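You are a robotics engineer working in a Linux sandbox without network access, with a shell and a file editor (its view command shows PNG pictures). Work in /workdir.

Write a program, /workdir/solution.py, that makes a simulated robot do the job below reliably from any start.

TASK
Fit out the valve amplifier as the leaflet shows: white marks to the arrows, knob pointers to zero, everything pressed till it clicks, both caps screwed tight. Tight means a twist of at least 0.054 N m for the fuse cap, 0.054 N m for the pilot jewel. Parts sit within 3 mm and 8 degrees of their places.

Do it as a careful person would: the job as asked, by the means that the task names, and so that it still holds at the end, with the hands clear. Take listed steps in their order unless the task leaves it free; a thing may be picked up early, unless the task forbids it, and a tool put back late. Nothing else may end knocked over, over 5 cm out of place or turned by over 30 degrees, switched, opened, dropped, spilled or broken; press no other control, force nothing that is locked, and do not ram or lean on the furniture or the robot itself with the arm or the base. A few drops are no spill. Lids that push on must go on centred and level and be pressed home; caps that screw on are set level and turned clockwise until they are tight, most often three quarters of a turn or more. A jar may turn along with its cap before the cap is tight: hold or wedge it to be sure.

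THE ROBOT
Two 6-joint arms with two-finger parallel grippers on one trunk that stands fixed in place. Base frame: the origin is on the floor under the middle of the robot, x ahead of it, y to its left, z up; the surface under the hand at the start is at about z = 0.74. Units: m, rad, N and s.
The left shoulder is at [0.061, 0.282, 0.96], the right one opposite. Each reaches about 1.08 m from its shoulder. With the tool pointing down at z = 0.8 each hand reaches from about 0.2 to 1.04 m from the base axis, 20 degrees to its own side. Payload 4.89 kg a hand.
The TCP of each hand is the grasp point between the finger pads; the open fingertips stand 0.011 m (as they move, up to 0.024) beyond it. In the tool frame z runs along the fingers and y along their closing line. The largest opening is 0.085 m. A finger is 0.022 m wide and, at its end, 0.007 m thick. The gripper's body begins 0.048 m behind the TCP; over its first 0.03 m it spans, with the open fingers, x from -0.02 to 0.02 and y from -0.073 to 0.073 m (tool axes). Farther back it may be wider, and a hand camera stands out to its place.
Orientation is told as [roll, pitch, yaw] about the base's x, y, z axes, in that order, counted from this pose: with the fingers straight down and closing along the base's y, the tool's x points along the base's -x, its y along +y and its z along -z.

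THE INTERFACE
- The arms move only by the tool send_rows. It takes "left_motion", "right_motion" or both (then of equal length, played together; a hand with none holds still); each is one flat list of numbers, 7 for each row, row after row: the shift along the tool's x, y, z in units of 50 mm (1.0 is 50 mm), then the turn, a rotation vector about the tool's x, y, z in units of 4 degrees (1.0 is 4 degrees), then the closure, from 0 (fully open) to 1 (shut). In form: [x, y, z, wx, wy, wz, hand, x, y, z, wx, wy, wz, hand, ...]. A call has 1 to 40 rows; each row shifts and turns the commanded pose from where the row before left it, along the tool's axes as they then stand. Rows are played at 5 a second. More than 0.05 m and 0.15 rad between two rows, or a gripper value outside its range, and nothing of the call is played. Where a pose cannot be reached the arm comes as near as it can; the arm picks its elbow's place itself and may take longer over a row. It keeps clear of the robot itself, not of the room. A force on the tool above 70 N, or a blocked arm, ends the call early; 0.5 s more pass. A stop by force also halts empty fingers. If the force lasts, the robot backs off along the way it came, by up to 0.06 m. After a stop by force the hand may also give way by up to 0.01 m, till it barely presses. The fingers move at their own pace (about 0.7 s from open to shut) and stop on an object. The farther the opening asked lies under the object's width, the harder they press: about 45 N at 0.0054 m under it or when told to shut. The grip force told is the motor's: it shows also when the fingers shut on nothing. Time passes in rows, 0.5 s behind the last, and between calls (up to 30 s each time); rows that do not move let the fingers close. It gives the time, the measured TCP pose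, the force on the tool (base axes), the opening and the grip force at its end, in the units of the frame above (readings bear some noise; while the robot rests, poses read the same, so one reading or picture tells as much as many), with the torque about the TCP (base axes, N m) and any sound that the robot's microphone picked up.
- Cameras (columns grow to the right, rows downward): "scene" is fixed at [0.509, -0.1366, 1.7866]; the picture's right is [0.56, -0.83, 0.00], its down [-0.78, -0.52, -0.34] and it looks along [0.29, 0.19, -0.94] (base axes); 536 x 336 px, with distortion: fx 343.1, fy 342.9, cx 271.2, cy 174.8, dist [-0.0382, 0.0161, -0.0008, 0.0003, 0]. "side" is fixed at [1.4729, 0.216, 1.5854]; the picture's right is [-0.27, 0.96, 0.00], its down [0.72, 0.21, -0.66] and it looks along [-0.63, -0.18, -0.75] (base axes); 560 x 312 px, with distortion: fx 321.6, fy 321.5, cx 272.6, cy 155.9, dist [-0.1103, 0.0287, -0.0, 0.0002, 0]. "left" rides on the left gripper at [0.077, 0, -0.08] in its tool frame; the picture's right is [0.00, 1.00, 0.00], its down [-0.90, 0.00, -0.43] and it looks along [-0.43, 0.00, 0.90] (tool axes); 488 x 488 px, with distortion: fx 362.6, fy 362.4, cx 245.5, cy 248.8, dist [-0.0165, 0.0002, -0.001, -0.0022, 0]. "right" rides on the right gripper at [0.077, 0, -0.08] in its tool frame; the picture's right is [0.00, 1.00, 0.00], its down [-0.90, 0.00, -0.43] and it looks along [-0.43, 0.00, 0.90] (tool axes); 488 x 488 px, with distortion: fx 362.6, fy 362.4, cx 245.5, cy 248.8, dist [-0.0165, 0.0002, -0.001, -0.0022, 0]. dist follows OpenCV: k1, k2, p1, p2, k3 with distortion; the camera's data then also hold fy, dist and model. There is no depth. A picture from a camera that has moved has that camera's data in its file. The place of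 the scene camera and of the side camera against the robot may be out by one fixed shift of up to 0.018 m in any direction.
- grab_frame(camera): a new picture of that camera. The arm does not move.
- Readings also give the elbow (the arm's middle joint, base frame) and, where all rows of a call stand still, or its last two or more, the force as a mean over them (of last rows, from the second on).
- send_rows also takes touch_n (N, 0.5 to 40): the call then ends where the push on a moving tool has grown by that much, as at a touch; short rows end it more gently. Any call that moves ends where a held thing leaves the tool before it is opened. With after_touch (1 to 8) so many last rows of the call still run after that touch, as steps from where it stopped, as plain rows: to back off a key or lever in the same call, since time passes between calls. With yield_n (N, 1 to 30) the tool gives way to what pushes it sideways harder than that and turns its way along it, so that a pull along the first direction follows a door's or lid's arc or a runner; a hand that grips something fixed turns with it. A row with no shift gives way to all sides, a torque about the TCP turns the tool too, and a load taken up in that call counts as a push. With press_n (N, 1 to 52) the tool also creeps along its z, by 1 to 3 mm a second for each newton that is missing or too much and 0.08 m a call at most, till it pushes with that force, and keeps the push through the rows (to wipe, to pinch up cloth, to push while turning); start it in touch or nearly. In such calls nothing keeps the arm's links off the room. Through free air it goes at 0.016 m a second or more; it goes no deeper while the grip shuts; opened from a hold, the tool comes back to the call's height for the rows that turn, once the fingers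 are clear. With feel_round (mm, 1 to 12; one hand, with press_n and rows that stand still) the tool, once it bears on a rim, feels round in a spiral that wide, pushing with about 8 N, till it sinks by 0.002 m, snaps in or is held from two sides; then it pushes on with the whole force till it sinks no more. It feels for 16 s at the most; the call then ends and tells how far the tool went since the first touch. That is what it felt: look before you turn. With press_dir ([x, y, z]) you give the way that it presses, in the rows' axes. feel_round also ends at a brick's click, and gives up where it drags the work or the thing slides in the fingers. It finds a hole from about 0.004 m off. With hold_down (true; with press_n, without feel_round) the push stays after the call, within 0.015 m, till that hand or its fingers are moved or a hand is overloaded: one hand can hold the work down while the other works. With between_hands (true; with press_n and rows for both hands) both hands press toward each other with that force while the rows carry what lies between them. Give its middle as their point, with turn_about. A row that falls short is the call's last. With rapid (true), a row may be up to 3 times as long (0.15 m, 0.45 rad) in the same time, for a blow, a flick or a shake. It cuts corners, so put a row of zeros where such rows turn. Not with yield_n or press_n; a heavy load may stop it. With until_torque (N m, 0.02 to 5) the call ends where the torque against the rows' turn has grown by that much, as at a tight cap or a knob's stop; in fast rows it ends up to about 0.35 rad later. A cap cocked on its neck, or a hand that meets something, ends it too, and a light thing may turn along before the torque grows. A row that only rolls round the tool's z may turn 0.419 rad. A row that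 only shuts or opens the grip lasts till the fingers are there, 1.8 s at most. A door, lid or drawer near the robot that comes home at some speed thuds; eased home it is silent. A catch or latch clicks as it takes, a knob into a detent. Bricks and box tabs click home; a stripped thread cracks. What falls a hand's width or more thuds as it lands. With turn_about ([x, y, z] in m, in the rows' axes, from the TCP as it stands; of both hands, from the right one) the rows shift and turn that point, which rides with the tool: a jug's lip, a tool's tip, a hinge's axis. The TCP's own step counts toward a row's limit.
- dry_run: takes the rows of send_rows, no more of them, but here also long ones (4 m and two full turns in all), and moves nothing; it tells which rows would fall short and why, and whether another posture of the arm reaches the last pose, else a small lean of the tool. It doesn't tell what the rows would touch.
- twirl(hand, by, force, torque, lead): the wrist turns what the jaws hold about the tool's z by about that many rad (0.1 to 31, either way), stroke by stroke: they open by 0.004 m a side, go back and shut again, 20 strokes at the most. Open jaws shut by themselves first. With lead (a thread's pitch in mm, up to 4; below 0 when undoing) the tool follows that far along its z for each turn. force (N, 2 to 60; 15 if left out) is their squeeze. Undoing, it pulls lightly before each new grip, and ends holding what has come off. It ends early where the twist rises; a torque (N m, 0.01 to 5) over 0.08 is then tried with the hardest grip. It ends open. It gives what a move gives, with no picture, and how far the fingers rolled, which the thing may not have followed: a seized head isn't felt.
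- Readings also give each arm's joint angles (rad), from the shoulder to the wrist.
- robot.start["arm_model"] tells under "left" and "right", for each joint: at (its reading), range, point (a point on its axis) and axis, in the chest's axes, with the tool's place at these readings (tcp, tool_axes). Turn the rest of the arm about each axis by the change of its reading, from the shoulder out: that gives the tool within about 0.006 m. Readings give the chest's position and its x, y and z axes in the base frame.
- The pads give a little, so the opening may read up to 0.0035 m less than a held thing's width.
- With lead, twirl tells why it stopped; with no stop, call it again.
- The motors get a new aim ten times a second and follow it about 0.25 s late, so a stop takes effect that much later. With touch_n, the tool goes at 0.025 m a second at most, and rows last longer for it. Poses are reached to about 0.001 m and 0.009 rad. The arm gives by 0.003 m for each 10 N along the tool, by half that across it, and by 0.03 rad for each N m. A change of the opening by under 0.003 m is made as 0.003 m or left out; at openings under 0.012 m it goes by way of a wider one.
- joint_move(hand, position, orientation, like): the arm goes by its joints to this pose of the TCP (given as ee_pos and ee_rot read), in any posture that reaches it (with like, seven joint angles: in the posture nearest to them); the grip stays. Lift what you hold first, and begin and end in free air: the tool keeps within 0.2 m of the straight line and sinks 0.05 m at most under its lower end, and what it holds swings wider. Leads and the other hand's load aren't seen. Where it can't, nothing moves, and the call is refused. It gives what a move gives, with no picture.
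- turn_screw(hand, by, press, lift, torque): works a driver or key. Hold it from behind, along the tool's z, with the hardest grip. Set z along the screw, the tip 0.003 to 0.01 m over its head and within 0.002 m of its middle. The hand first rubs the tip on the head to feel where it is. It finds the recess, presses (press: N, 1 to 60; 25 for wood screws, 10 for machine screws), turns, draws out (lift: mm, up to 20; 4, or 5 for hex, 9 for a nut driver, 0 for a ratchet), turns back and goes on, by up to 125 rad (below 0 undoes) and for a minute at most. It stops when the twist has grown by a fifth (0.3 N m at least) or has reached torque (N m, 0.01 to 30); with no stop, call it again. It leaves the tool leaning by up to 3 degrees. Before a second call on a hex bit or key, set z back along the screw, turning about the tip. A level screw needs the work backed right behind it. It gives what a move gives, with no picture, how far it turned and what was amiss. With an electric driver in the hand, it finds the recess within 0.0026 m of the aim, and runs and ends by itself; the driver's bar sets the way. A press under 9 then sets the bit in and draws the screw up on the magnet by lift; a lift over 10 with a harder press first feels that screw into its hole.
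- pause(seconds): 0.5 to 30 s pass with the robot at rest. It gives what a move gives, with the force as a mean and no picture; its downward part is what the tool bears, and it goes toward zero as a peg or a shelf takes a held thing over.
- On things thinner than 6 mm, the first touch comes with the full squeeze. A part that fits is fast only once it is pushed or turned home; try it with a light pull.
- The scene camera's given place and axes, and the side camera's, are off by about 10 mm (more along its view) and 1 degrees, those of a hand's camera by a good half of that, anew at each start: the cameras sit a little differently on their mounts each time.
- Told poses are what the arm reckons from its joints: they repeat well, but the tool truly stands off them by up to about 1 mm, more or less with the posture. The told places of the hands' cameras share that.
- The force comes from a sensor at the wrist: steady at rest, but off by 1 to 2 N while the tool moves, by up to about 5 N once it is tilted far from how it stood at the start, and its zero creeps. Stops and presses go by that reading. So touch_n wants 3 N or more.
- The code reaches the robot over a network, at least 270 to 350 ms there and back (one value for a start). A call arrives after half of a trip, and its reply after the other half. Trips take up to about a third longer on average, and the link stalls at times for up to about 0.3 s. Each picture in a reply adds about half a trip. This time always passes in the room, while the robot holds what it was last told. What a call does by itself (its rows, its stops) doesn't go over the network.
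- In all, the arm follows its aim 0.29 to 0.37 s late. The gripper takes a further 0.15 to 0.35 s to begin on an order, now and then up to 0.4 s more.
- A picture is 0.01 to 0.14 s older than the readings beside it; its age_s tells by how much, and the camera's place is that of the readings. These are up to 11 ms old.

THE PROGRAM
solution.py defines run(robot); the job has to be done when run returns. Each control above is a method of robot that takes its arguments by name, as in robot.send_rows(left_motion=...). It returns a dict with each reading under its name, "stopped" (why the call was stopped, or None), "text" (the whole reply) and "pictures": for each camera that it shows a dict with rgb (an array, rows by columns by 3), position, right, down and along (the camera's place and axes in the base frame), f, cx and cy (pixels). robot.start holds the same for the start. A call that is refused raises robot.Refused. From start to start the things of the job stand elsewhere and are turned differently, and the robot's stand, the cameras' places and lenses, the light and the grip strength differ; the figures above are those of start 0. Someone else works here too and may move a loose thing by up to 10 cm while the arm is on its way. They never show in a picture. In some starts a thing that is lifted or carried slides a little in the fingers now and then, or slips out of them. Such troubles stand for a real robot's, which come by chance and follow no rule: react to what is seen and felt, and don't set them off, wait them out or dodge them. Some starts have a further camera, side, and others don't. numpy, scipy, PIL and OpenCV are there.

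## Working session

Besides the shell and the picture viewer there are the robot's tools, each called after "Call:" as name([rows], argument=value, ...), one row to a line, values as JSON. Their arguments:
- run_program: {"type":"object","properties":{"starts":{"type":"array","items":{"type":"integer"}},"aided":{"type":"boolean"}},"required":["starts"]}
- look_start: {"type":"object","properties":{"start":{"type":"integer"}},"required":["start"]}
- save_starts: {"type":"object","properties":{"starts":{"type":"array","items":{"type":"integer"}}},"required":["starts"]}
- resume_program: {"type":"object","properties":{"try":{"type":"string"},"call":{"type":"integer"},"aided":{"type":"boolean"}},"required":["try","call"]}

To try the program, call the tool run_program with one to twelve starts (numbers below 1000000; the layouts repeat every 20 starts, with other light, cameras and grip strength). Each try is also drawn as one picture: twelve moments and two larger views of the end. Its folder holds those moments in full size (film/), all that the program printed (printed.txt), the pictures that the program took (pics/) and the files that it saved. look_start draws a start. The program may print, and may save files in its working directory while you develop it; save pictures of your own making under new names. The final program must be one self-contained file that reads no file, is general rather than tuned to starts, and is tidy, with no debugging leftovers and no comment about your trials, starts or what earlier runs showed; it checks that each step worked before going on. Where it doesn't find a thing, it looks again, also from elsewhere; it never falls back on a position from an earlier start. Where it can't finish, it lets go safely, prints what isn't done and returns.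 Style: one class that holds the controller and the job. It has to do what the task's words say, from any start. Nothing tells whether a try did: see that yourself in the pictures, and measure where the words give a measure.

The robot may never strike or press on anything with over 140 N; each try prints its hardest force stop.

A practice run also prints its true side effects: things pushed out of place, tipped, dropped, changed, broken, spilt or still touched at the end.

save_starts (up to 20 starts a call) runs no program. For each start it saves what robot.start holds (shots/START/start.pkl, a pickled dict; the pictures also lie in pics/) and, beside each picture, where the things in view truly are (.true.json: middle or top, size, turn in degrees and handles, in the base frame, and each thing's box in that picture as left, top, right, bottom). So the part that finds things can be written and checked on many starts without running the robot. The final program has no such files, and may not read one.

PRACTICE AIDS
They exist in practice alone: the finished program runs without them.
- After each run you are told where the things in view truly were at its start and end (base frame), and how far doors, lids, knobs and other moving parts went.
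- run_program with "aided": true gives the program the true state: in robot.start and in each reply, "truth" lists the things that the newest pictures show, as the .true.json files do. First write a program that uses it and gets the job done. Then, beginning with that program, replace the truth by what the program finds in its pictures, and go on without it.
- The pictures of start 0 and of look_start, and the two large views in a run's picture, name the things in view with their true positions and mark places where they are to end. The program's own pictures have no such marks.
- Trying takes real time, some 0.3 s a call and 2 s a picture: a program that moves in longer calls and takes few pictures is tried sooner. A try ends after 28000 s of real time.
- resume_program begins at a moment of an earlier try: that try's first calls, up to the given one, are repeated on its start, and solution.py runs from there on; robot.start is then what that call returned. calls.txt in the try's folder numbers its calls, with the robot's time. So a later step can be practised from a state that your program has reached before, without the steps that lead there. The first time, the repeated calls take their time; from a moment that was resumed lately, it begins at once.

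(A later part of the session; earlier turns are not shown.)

```bash
cd /workdir; ls; wc -l src/*.py; cat src/a_head.py src/b_geom.py
```

```text
ba.pkl
ba0.py
ba1.py
base.py
build.sh
cal0.py
devtail.py
dv.py
e1.py
e2.py
ex.py
fake.py
fall
ff.py
ft.py
geo.py
inhand_knob.pkl
inject.py
kin.py
lg.py
lg.sh
mm.py
mont.py
mounts.pkl
o1.txt
o2.txt
pics
prof.pkl
rel.py
runs
rv.py
shots
sl.sh
sol.py
solution.py
src
start0
starts_key.py
sv.py
t0.py
t1.py
t10.py
t11.py
t12.py
t13.py
t14.py
t15.py
t16.py
t17.py
t18.py
t19.py
t2.py
t20.py
t3.py
t4.py
t5.py
t6.py
t7.py
t8.py
t9.py
v
x1.py
x2.py
x3.py
x3_old.py
x4.py
x5.py
x6.py
x7.py
x8.py
  101 src/a_head.py
  152 src/b_geom.py
  197 src/c_parts.py
   68 src/d_arm.py
  501 src/e_main.py
 1019 total
"""Fit out the valve amplifier as its leaflet shows.

Lengths are in mm and angles in degrees; only the calls to the robot use m and rad.
"""
from types import SimpleNamespace as Record

import cv2
import numpy as np
from scipy import ndimage
from scipy.optimize import least_squares
from scipy.spatial.transform import Rotation

UP = np.array([0.0, 0.0, 1.0])
TABLE = 740.0

# The robot's hand, in its tool frame.
HANDS = {"left": 1, "right": -1}
FINGERS_DOWN = np.diag([-1.0, 1.0, -1.0])
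CAMERA_AT = np.array([77.0, 0.0, -80.0])
FULL_OPENING = 85.0
FINGERTIP = 24.0

# The amplifier, in a frame on its panel: x to the rear, y to the left, z up.
PANEL_HEIGHT = 49.0
SOCKET_TOP = 14.0
CHASSIS = (-103, 117, -185, 185)
FRONT_STRIP = (-103, -41, -185, 185)
TRANSFORMERS = [(50, 115, 105, 180), (55, 115, -180, -115)]
TRANSFORMER_TOP = 68.0
SOCKETS = [(0, y) for y in range(150, -151, -60)] + [(80, 55), (80, -8), (80, -70)]
SHAFTS = [(-68, y) for y in range(40, -141, -60)]
FUSE_HOLDER, PILOT = (-68, 150), (-68, 100)
ARROW, ZERO = 180.0, 150.0

# The leaflet's steps: the part, its place, and the height of its foot when it is home.
STEPS = [
    ("power valve", SOCKETS[8], 13.5), ("power valve", SOCKETS[7], 13.5), ("rectifier", SOCKETS[6], 13.5),
    ("input transformer", SOCKETS[5], 13.5), ("can", SOCKETS[1], 13.5), ("can", SOCKETS[0], 13.5),
    *[("preamp valve", socket, 13.5) for socket in SOCKETS[2:5]],
    *[("shield", socket, 0) for socket in SOCKETS[2:5]],
    ("bulb", PILOT, -0.5), ("fuse", FUSE_HOLDER, -0.5), ("jewel", PILOT, 4.5), ("fuse cap", FUSE_HOLDER, 10),
    *[(f"{colour} knob", shaft, 2) for colour, shaft in zip(("red", "cream", "cream", "black"), SHAFTS)],
]

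# The parts are solids of revolution. Each vertex of a profile is (height over the foot, radius,
# finish of the surface from there up to the next vertex).
SPIGOT = [(-13, 0, "black"), (-13, 3.5, "black"), (0, 3.5, "black")]
PROFILES = {
    "power valve": SPIGOT + [(0, 15, "black"), (18.5, 15, "glass"), (28, 18.4, "glass"), (74.5, 18.4, "chrome"),
                             (84.5, 15, "chrome"), (88, 7, "chrome"), (88.5, 0, None)],
    "rectifier": SPIGOT + [(0, 15.5, "red"), (18, 15.5, "glass"), (26.5, 15.8, "glass"), (48.5, 21, "glass"),
                           (61.5, 19.5, "glass"), (79.5, 15, "chrome"), (86, 11.7, "chrome"),
                           (88.5, 5, "chrome"), (88.5, 0, None)],
    "input transformer": SPIGOT + [(0, 15.3, "black"), (8, 15.3, "gold"), (8, 17, "gold"), (43.5, 17, "gold"),
                                   (45, 14, "gold"), (45, 0, None)],
    "can": SPIGOT + [(0, 15.3, "black"), (8, 15.3, "blue"), (8, 17, "blue"), (57.5, 17, "blue"),
                     (58.5, 14, "blue"), (58.5, 0, None)],
    "preamp valve": SPIGOT + [(0, 15.5, "brown"), (19, 15.5, "glass"), (19, 14.2, "glass"), (55, 14.2, "chrome"),
                              (60.5, 13, "chrome"), (64, 8, "chrome"), (65.5, 0, None)],
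    "shield": [(0, 0, "black"), (0, 17, "mirror"), (0, 18.2, "mirror"), (84, 18.2, "steel"), (86, 16.5, "steel"),
               (86.2, 9, "black"), (86.2, 0, None)],
    "bulb": [(0, 0, "gold"), (0, 4.3, "gold"), (14, 4.3, "white"), (17.5, 5.3, "white"), (25.5, 5.3, "white"),
             (30, 2.8, "white"), (30, 0, None)],
    "fuse": [(0, 0, "mirror"), (0, 3, "mirror"), (6, 3, "white"), (26.5, 3, "mirror"), (31.5, 3, "chrome"),
             (31.5, 0, None)],
    "jewel": [(0, 0, "black"), (0, 8, "mirror"), (0, 11.4, "mirror"), (12, 11.4, "orange"), (12, 10.2, "orange"),
              (23.5, 10.2, "orange"), (30, 6.1, "orange"), (30.5, 0, None)],
    "fuse cap": [(0, 0, "black"), (0, 9.3, "black"), (25, 9.3, "black"), (27, 8, "black"), (27, 0, None)],
    **{f"{colour} knob": [(0, 0, colour), (0, 13.6, colour), (3.5, 13.6, colour), (5, 11.3, colour),
                          (19, 10, colour), (21, 9, colour), (21, 0, None)]
       for colour in ("red", "cream", "black")},
}
# A finish's log brightness, red over green and green over blue; then the play in brightness and in hue.
FINISHES = {
    "black": (4.1, 0.07, 0.10, 0.45, 0.13), "blue": (4.5, -0.32, -0.43, 0.45, 0.22),
    "brown": (4.25, 0.34, 0.40, 0.45, 0.15), "chrome": (4.6, 0.05, 0.08, 0.90, 0.15),
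    "cream": (5.25, 0.05, 0.12, 0.40, 0.08), "glass": (4.6, 0.10, 0.15, 0.55, 0.18),
    "gold": (4.65, 0.23, 0.68, 0.50, 0.19), "mirror": (4.9, 0.10, 0.18, 0.80, 0.22),
    "orange": (4.75, 0.55, 0.70, 0.45, 0.22), "red": (4.35, 0.78, 0.20, 0.45, 0.24),
    "steel": (5.0, 0.03, 0.05, 0.60, 0.11), "white": (5.25, 0.03, 0.07, 0.45, 0.09),
}
# Points along a part's mark: (height, radius, half the mark's width, the surface's rise towards the top).
STRIPE = [(height, 15.3, 1.8, 0) for height in (3, 6, 9, 12, 15)]
POINTER = [(21, radius, 0.9, 90) for radius in (2, 3.4, 4.8, 6.2, 7.6, 9)]
MARKS = {
    "power valve": STRIPE, "rectifier": STRIPE, "preamp valve": STRIPE,
    "can": [(2, 15.3, 1.8, 0), (58.7, 10.3, 3, 90)], "input transformer": [(2, 15.3, 1.8, 0), (45, 10.3, 3, 90)],
    "red knob": POINTER, "cream knob": POINTER, "black knob": POINTER,
}
# How a part is taken: the TCP's height over its foot, its width there, the hand's least lean,
# the height over the board at which it waits, how deep it stands in a rack, and the push that takes it home.
HANDLING = {kind: Record(**dict(zip(("grip", "width", "lean", "level", "sunk", "push"), row))) for kind, row in {
    "power valve": (76.5, 36.9, 28, 16, 0, 22), "rectifier": (65.5, 41.5, 28, 16, 0, 22),
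    "input transformer": (43.5, 34.3, 20, 16, 0, 22), "can": (55.5, 34.3, 15, 16, 0, 22),
    "preamp valve": (59.5, 28.3, 12, 16, 0, 22), "shield": (81.5, 36.4, 15, 0, 0, 22),
    "bulb": (41.5, 10.4, 0, 0, 11, 14), "fuse": (46.5, 6.4, 0, 0, 11, 10),
    "jewel": (28.5, 21.6, 0, 0, 0, 6), "fuse cap": (31.5, 18.5, 0, 0, 0, 6),
    **{f"{colour} knob": (30.5, 21.6, 0, 0, 0, 22) for colour in ("red", "cream", "black")},
}.items()}
CAPS = ("jewel", "fuse cap")
TIGHT = 0.054


# ---------------------------------------------------------------- geometry

def unit(vectors):
    return vectors / np.maximum(np.linalg.norm(vectors, axis=-1, keepdims=True), 1e-9)


def turn(axis, degrees):
    return Rotation.from_rotvec(np.radians(degrees) * np.asarray(axis, float)).as_matrix()


def wrap(degrees):
    return (degrees + 180) % 360 - 180


def heading(degrees):
    angle = np.radians(degrees)
    return np.stack([np.cos(angle), np.sin(angle), 0 * angle], -1)


def tool_axes(yaw=0.0, lean=0.0):
    """Fingers pointing down, leant forward by `lean`, then turned about the vertical by `yaw`."""
    return turn(UP, yaw) @ turn([0, 1, 0], -lean) @ FINGERS_DOWN


def on_panel(chassis, points):
    """Points of the amplifier's frame in the base frame; `chassis` is (x, y, z, yaw)."""
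    return np.asarray(points, float) @ turn(UP, chassis[3]).T + chassis[:3]


# ---------------------------------------------------------------- pictures

def make_view(picture, gain=1.0):
    """A picture as a pinhole camera would show it, in log colour, with its camera."""
    lens = np.array([[picture["f"], 0, picture["cx"]],
                     [0, picture.get("fy", picture["f"]), picture["cy"]], [0, 0, 1]])
    distortion = np.asarray(picture.get("dist", np.zeros(5)), float)
    rgb = np.float32(picture["rgb"] * gain)
    maps = cv2.initUndistortRectifyMap(lens, distortion, None, lens, rgb.shape[1::-1], cv2.CV_32FC1)
    image = np.log(cv2.remap(rgb, *maps, cv2.INTER_CUBIC, borderMode=cv2.BORDER_REPLICATE).clip(0) + 20)
    free = cv2.remap(np.ones(rgb.shape[:2], np.float32), *maps, cv2.INTER_LINEAR)
    free = cv2.erode(np.floor(free + 0.01), None, iterations=2, borderValue=0)
    axes = Rotation.from_matrix(np.column_stack([picture[k] for k in ("right", "down", "along")]))
    return Record(origin=1000 * np.asarray(picture["position"], float), axes=axes.as_matrix(),
                  focal=np.diag(lens)[:2], centre=lens[:2, 2], image=image, free=free, maps={})


def remounted(view, mount):
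    """The view with its camera shifted and turned by `mount`, along its own axes."""
    return Record(**{**vars(view), "origin": view.origin + view.axes @ mount[:3],
                     "axes": view.axes @ turn(mount[3:], 1)})


def project(view, points):
    local = (points - view.origin) @ view.axes
    return local[..., :2] / np.maximum(local[..., 2:], 1.0) * view.focal + view.centre


def sample(image, pixels):
    """The image's values at any array of (column, row) places; zero outside it."""
    flat = np.float32(pixels).reshape(-1, 2)
    padded = np.resize(flat, (len(flat) // 512 + 1, 512, 2))
    values = cv2.remap(image, padded, None, cv2.INTER_LINEAR)
    return values.reshape(-1, *image.shape[2:])[:len(flat)].reshape(*pixels.shape[:-1], *image.shape[2:])


def peak(scores):
    """The index of a map's highest value, to a fraction of a step."""
    best = np.array(np.unravel_index(scores.argmax(), scores.shape))
    place = best.astype(float)
    for axis, step in enumerate(np.eye(scores.ndim, dtype=int)):
        if 0 < best[axis] < scores.shape[axis] - 1:
            before, here, after = (scores[tuple(best + k * step)] for k in (-1, 0, 1))
            place[axis] += (before - after) / (2 * (before - 2 * here + after) - 1e-9)
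    return place


# ---------------------------------------------------------------- the amplifier in pictures

def match_chassis(view, centre, reach, yaws):
    """Match a drawing of the amplifier to the view: its score and its rough (x, y, z, yaw)."""
    cell = 4.0
    x, y = np.meshgrid(np.arange(-124, 140, cell), np.arange(-204, 208, cell), indexing="ij")
    drawing = np.full((*x.shape, 3), (170, 150, 110), np.float32)
    boxes = [(CHASSIS, (45, 80, 70)), (FRONT_STRIP, (215, 205, 175))]
    for (x0, x1, y0, y1), colour in boxes + [(box, (45, 45, 45)) for box in TRANSFORMERS]:
        drawing[(x > x0) & (x < x1) & (y > y0) & (y < y1)] = colour
    for socket_x, socket_y in SOCKETS:
        drawing[np.hypot(x - socket_x, y - socket_y) < 16] = 220
    drawing = cv2.GaussianBlur(np.log(drawing + 20), None, 1)
    steps = np.arange(-reach - 208, reach + 208, cell)
    grid = np.stack(np.broadcast_arrays(steps[:, None], steps, 0.0), -1)
    matches = []
    for yaw in yaws:
        frame = np.r_[centre, yaw]
        pixels = project(view, on_panel(frame, grid))
        plan = np.where(sample(view.free, pixels)[..., None] > 0.5,
                        sample(view.image, pixels), drawing.mean((0, 1)))
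        scores = cv2.matchTemplate(plan, drawing, cv2.TM_CCOEFF_NORMED)
        offset = steps[0] + cell * peak(scores) - (x.min(), y.min())
        matches.append((scores.max(), np.r_[on_panel(frame, [*offset, 0]), yaw]))
    return max(matches, key=lambda match: match[0])


def find_dot_rings(view, chassis, reach):
    """Where the sockets' pin holes and the dials' dots show: (ring middles on the panel, pixels)."""
    grey = view.image.mean(2)
    rr, cc, rc = (ndimage.gaussian_filter(grey, 1.2, order=o) for o in ((2, 0), (0, 2), (1, 1)))
    dots = np.sqrt(((rr + cc) / 2 - np.hypot((rr - cc) / 2, rc)).clip(0)) * view.free
    holes, dial = 8.76 * heading(22.5 + 45 * np.arange(8)), 16.77 * heading(150.0 - 30 * np.arange(11))
    rings = [((*at, SOCKET_TOP), holes) for at in SOCKETS] + [((*at, 0), dial) for at in SHAFTS]
    steps = np.arange(-reach, reach + 0.1, 0.5)
    shifts = np.stack(np.meshgrid(steps, steps, indexing="ij"), -1)
    middles, found = [], []
    for middle, ring in rings:
        pixels = project(view, on_panel(chassis, middle + ring))
        scores = sample(dots, shifts[:, :, None] + pixels).mean(-1)
        shift = 0.5 * peak(scores) - reach
        if abs(shift).max() < reach and np.sort(sample(dots, pixels + shift))[1] > 0.04 \
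                and sample(view.free, pixels + shift).min() > 0.9:
            middles.append(middle)
            found.append(project(view, on_panel(chassis, middle)) + shift)
    return np.reshape(middles, (-1, 3)), np.reshape(found, (-1, 2))


def calibrate(views, chassis):
    """The amplifier's pose and the camera's true seat on the hand, and how many rings agree."""
    guess = np.r_[chassis, np.zeros(6)]
    doubt = np.array([20, 20, 10, 5, 8, 8, 8, 1, 1, 1])
    fit = guess
    for reach in (26, 10, 3):
        seen = [find_dot_rings(remounted(view, fit[4:]), fit[:4], reach) for view in views]

        def misses(values):
            errors = [project(remounted(view, values[4:]), on_panel(values[:4], middles)) - pixels
                      for view, (middles, pixels) in zip(views, seen)]
            return np.r_[np.concatenate(errors).ravel(), 0.1 * (values - guess) / doubt]

        for loss, scale in (("soft_l1", 1.0), ("cauchy", 0.6)):
            fit = least_squares(misses, fit, loss=loss, f_scale=scale, x_scale=doubt).x
    agreeing = np.linalg.norm(misses(fit)[:-len(fit)].reshape(-1, 2), axis=1) < 1.5
    return fit[:4], fit[4:], agreeing.sum()


def white_balance(views, chassis):
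    """The gains that give the amplifier's front strip its own colour."""
    x0, x1, y0, y1 = FRONT_STRIP
    strip = on_panel(chassis, [(x, y, 0) for x in range(x0 + 5, x1, 8) for y in range(y0 + 5, y1, 8)])
    colours = [sample(view.image, pixels)[sample(view.free, pixels) > 0.9]
               for view in views for pixels in [project(view, strip)]]
    return (200, 190, 165) / (np.exp(np.median(np.concatenate(colours), 0)) - 20)
```

```bash
cd /workdir; cat src/c_parts.py src/d_arm.py
```

```text
# ---------------------------------------------------------------- parts in pictures

def fingertip(width):
    """How far the fingertips stand beyond the TCP at this opening."""
    return FINGERTIP - 57 + np.sqrt(57 ** 2 - (width / 2 - 5) ** 2)


def hide_fingers(view, tcp, tool, width):
    """Strike the fingers out of a hand camera's view."""
    tip = fingertip(width)
    for side in (1, -1):
        corners = [(x, side * y, z) for x in (-11.5, 11.5) for y, z in (
            (width / 2 - 0.5, tip + 1), (width / 2 + 8.5, tip + 1), (width / 2 - 0.5, -48), (width / 2 + 45, -48))]
        hull = cv2.convexHull(np.int32(project(view, tcp + np.array(corners) @ tool.T)))
        cv2.fillConvexPoly(view.free, hull, 0)
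        cv2.polylines(view.free, [hull], True, 0, 3)


def edge_field(view, blur):
    """The direction of the edge at each pixel, as a doubled angle; its length nears 1 with the contrast."""
    if blur not in view.maps:
        smooth = cv2.GaussianBlur(view.image, None, 0.8)
        du, dv = cv2.Sobel(smooth, -1, 1, 0, scale=1 / 8), cv2.Sobel(smooth, -1, 0, 1, scale=1 / 8)
        contrast = np.sqrt((du * du + dv * dv).mean(2)) + 1e-4
        field = np.dstack([(dv * dv - du * du).mean(2), -2 * (du * dv).mean(2)])
        field *= (view.free / contrast / (contrast + 0.04))[..., None]
        view.maps[blur] = cv2.GaussianBlur(field, None, blur) if blur else field
    return view.maps[blur]


def finish_field(view, finish):
    """How much each pixel looks like this finish, from 0 to 1."""
    if finish not in view.maps:
        red, green, blue = cv2.split(cv2.GaussianBlur(view.image, None, 0.8))
        bright, warm, yellow, bright_play, hue_play = FINISHES[finish]
        misfit = (((red + green + blue) / 3 - bright) / bright_play) ** 2 \
            + ((red - green - warm) ** 2 + (green - blue - yellow) ** 2) / hue_play ** 2
        view.maps[finish] = np.exp(-misfit / 2) * view.free
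    return view.maps[finish]


def appearance(part, view, density):
    """What shows of a part from this view: points of its outline and points on its surface.

    The points are offsets from its foot; `density` of them go round it.
    """
    profile, foot, axis = PROFILES[part.kind], part.foot, part.axis
    heights, radii = np.array([vertex[:2] for vertex in profile], float).T
    finishes = [vertex[2] for vertex in profile]
    spacing = (heights.max() + 2 * radii.max()) * 2 / density
    eye = view.origin - foot
    near = unit(eye - (eye @ axis) * axis)
    frame = np.array([near, np.cross(axis, near), axis])
    eye = frame @ eye
    normals = unit(np.column_stack([np.diff(heights), -np.diff(radii)]))

    def facing(face, points):
        outward = unit(points * [1, 1, 0]) * normals[face, 0] + UP * normals[face, 1]
        return (outward * unit(eye - points)).sum(-1)

    def ring(height, radius, step):
        angles = np.linspace(-180, 180, 2 * int(np.pi * radius / step) + 4, endpoint=False)
        return radius * heading(angles) + height * UP, heading(angles + 90)

    def shows(points):
        rays = points[:, None] + unit(eye - points)[:, None] * np.geomspace(1, 90, 14)[:, None]
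        inside = np.hypot(rays[..., 0], rays[..., 1]) < np.interp(rays[..., 2], heights, radii, 0, 0) - 0.4
        return ~inside.any(1) & (points[:, 2] >= part.sunk)

    edges, tangents, skin, skin_finish = [], [], [], []
    if part.sunk > 0:
        hole, along = ring(part.sunk, np.interp(part.sunk, heights, radii) + 0.5, spacing)
        edges, tangents = [hole], [along]
    for face in range(len(normals)):
        if face:
            points, along = ring(heights[face], radii[face], spacing)
            below, above = facing(face - 1, points) > 0, facing(face, points) > 0
            seen = (below | above) if finishes[face] != finishes[face - 1] else (below != above)
            edges.append(points[seen])
            tangents.append(along[seen])
        rise, flare = heights[face + 1] - heights[face], radii[face + 1] - radii[face]
        count = int(np.hypot(rise, flare) / spacing + 0.5)
        for k, share in enumerate((np.arange(count) + 0.5) / max(count, 1)):
            height, radius = heights[face] + share * rise, radii[face] + share * flare
            limb = (radius + flare * (eye[2] - height) / rise) / eye[0] if rise > 0 else 9
            if abs(limb) < 1:
                out = heading(np.degrees(np.arccos(limb)) * np.array([1, -1]))
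                edges.append(radius * out + height * UP)
                tangents.append(flare * out + rise * UP)
            if k % 2 == count // 2 % 2:
                points = ring(height, radius, 2 * spacing)[0]
                skin.append(points[facing(face, points) > 0.35])
                skin_finish += [finishes[face]] * len(skin[-1])
    edges, tangents, skin = (np.concatenate(v) for v in (edges, tangents, skin))
    edges, tangents = edges[shows(edges)], tangents[shows(edges)]
    quarter = np.round(np.arctan2(edges[:, 1], edges[:, 0]) / (np.pi / 2)) % 4
    edges, tangents = edges @ frame, tangents @ frame
    du, dv = unit(project(view, foot + edges + 0.1 * unit(tangents)) - project(view, foot + edges)).T
    return Record(edges=edges, directions=np.column_stack([du * du - dv * dv, 2 * du * dv]),
                  quarters=np.float32(quarter[:, None] == np.arange(4)),
                  skin=skin[shows(skin)] @ frame, finishes=np.array(skin_finish)[shows(skin)])


def likeness(part, shifts, views, blur=0, density=60):
    """How well the views show this part at each of these shifts: by outline and colour, 0 to 1."""
    edge, edge_weight, colour = 0, 0.05 * density, {}
    for view in views:
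        look = appearance(part, view, density)
        feet = part.foot + shifts[:, None]
        pixels = project(view, feet + look.edges)
        edge = edge + (sample(edge_field(view, blur), pixels) * look.directions).sum(2) @ look.quarters
        edge_weight = edge_weight + sample(view.free, pixels) @ look.quarters
        for finish in set(look.finishes):
            pixels = project(view, feet + look.skin[look.finishes == finish])
            colour[finish] = colour.get(finish, 0) + np.array(
                [sample(finish_field(view, finish), pixels).sum(1), sample(view.free, pixels).sum(1)])
    alike, seen = np.array(list(colour.values())).transpose(1, 0, 2)
    agreement = (np.log((alike + 0.08 * seen + 1e-3) / (seen + 1e-3)) * seen ** 0.5).sum(0)
    return (edge / edge_weight).clip(0.01).prod(1) ** 0.25 * np.exp(agreement / ((seen ** 0.5).sum(0) + 1e-3))


def moved(part, **changes):
    return Record(**{**vars(part), **changes})


def fit_part(part, views, shifts, tilt=0.0):
    """Draw the part onto its edges in the views; `shifts` (vectors) and `tilt` tell how far it may be off."""
    across = np.linalg.svd(part.axis[None])[2][1:] * np.radians(tilt)
    freedom = np.vstack([np.pad(shifts, ((0, 0), (0, 3))), np.pad(across, ((0, 0), (3, 0)))])
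    half = PROFILES[part.kind][-1][0] / 2
    random = np.random.default_rng(0)
    best, fit = np.zeros(len(freedom)), moved(part)
    for blur, size in ((1.5, 0.8), (1.5, 0.4), (0, 0.25), (0, 0.12), (0, 0.06), (0, 0.03)):
        steps = size * random.normal(size=(250, len(freedom)))
        steps[0] = 0
        shift, spin = np.hsplit(steps @ freedom, 2)
        scores = -0.004 * ((best + steps) ** 2).sum(1)
        for view in views:
            look = appearance(fit, view, 90)
            points = fit.foot + look.edges + shift[:, None] + np.cross(spin[:, None], look.edges - half * fit.axis)
            edges = sample(edge_field(view, blur), project(view, points)) * look.directions
            scores += edges.sum((1, 2)) / max(len(look.edges), 1) / len(views)
        best = best + steps[scores.argmax()]
        shift, spin = np.split(best @ freedom, 2)
        fit.axis = unit(part.axis + np.cross(spin, part.axis))
        fit.foot = part.foot + shift + half * (part.axis - fit.axis)
    fit.score = likeness(fit, np.zeros((1, 3)), views)[0]
    return fit


def search_part(guesses, views, reach, count):
    """The `count` likeliest poses within `reach` (x, y) of any of the guesses, the best first."""
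    cell, cells = 2.5, 28
    steps = cell * (np.arange(cells) - (cells - 1) / 2)
    shifts = np.stack(np.broadcast_arrays(steps[:, None], steps, 0.0), -1).reshape(-1, 3)
    tiles = [cell * cells * (np.arange(n) - (n - 1) / 2) for n in np.ceil(2 * np.array(reach) / cell / cells)]
    hits = []
    for guess in guesses:
        for tile in (moved(guess, foot=guess.foot + (x, y, 0)) for x in tiles[0] for y in tiles[1]):
            scores = likeness(tile, shifts, views, 1.5, 30)
            for _ in range(2):
                best = scores.argmax()
                hits.append(moved(tile, foot=tile.foot + shifts[best], score=scores[best]))
                scores[np.linalg.norm(shifts - shifts[best], axis=1) < 15] = -1
    chosen = []
    for hit in sorted(hits, key=lambda hit: -hit.score):
        if len(chosen) < count and all(np.linalg.norm(hit.foot - other.foot) > 12 for other in chosen):
            chosen.append(hit)
    return sorted((fit_part(hit, views, np.diag([2.5, 2.5, 1.5])) for hit in chosen), key=lambda fit: -fit.score)


def read_mark(part, views):
    """The way that the mark of an upright part points, or None if it doesn't show.

    A pointer is read by the run of its line, which may lie a little to either side.
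    """
    height, radius, half, rise = np.array(MARKS[part.kind], float).T[..., None]
    angles = np.arange(0.0, 360.0)
    out = unit(np.cross(np.cross(part.axis, heading(angles)), part.axis))[:, None]
    beside = np.cross(part.axis, out)
    play = np.linspace(-1.8, 1.8, 13) if MARKS[part.kind] is POINTER else [0]
    points = part.foot + height * part.axis + radius * out + np.multiply.outer(play, beside)
    normals = np.cos(np.radians(rise)) * out + np.sin(np.radians(rise)) * part.axis
    total, weight = 0, 0.5
    for view in views:
        light = view.image.min(2) * (-1 if part.kind == "cream knob" else 1)
        pixels = project(view, points + np.multiply.outer((-2.2, -1.4, -0.6, 0, 0.6, 1.4, 2.2), half * beside[None]))
        across = sample(light, pixels)
        contrast = across[2:5].mean(0) - np.maximum(across[:2].mean(0), across[5:].mean(0))
        seen = ((normals * unit(view.origin - points)).sum(-1) > 0.2) * sample(view.free, pixels).min(0)
        total, weight = total + (contrast.clip(0) * seen).sum(2).max(0), weight + seen.sum(2).max(0)
    strength = total / weight
    near = wrap(angles - strength.argmax())
    crest = (strength - 0.6 * strength.max()).clip(0) * (abs(near) < 25)
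    return wrap(strength.argmax() + crest @ near / crest.sum()) if strength.max() > 0.2 else None


# ---------------------------------------------------------------- the arm and its room

def joint_angles(arm, position, axes):
    """The joint angles that put the tool there (in the chest's frame), or None if it is out of reach."""
    angles, limits = np.array(arm["at"]), np.array(arm["range"]).T
    for _ in range(25):
        rotation, shift, joints = np.eye(3), np.zeros(3), []
        for axis, point, change in zip(np.array(arm["axis"]), 1000 * np.array(arm["point"]), angles - arm["at"]):
            joints.append((rotation @ axis, rotation @ point + shift))
            step = cv2.Rodrigues(axis * change)[0]
            rotation, shift = rotation @ step, shift + rotation @ (point - step @ point)
        tcp = rotation @ (1000 * np.array(arm["tcp"])) + shift
        twist = Rotation.from_matrix(axes @ arm["tool_axes"] @ rotation.T).as_rotvec()
        miss = np.r_[position - tcp, 300 * twist]
        if np.linalg.norm(miss) < 1:
            return angles if angles[3] > 0.3 and np.cos(angles[5]) ** 2 < 0.95 else None
        spins, points = np.array(joints).transpose(1, 0, 2)
        step = np.linalg.lstsq(np.hstack([np.cross(spins, tcp - points), 300 * spins]).T, miss, rcond=1e-3)[0]
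        angles = np.clip(angles + step / max(1, abs(step).max() / 0.5), limits[0] * 0.97, limits[1] * 0.97)
    return None


def hand_balls(width):
    """Balls (x, y, z, radius) in the tool frame that fill the fingers, the gripper and its camera."""
    balls = [(0, 0, -70, 22), (0, 0, -115, 42), (0, 0, -165, 45), (0, 0, -215, 55), (50, 0, -100, 20),
             (*(CAMERA_AT + (4, 0, -8)), 22)]
    for back in (4, 12, 22, 36, 55, 75):
        radius = min(3.5 + back / 4, 16)
        balls += [(x, y * (width / 2 + radius), fingertip(width) - back, radius)
                  for x in {max(11 - radius, 0), min(radius - 11, 0)} for y in (1, -1)]
    return np.array(balls)


def extent(kind):
    """The lowest and highest point of a part, from its foot, and its greatest radius."""
    heights, radii, _ = zip(*PROFILES[kind])
    return heights[0], heights[-1], max(radii)


def part_balls(part):
    """Balls (x, y, z, radius) that fill a part."""
    low, high, radius = extent(part.kind)
    heights = np.linspace(radius / 2, high - radius / 2, int(high / radius) + 1)
    return np.array([(*(part.foot + height * part.axis), radius) for height in heights]
                    + [(*(part.foot + (low + 3) * part.axis), 3)])


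def outside(*beyond):
    """The signed distance to a solid, from the distances beyond each pair of its faces."""
    beyond = np.array(np.broadcast_arrays(*beyond))
    return np.linalg.norm(beyond.clip(0), axis=0) + beyond.max(0).clip(None, 0)


def carried(part, rotation, shift):
    """The part after a rigid move."""
    return moved(part, foot=rotation @ part.foot + shift, axis=rotation @ part.axis,
                 mark=None if part.mark is None else rotation @ part.mark)


def bearing(vector):
    return np.degrees(np.arctan2(vector[1], vector[0]))


def righting(axis):
    """The least rotation that makes this axis point up."""
    return Rotation.align_vectors(UP, axis)[0].as_matrix()
```

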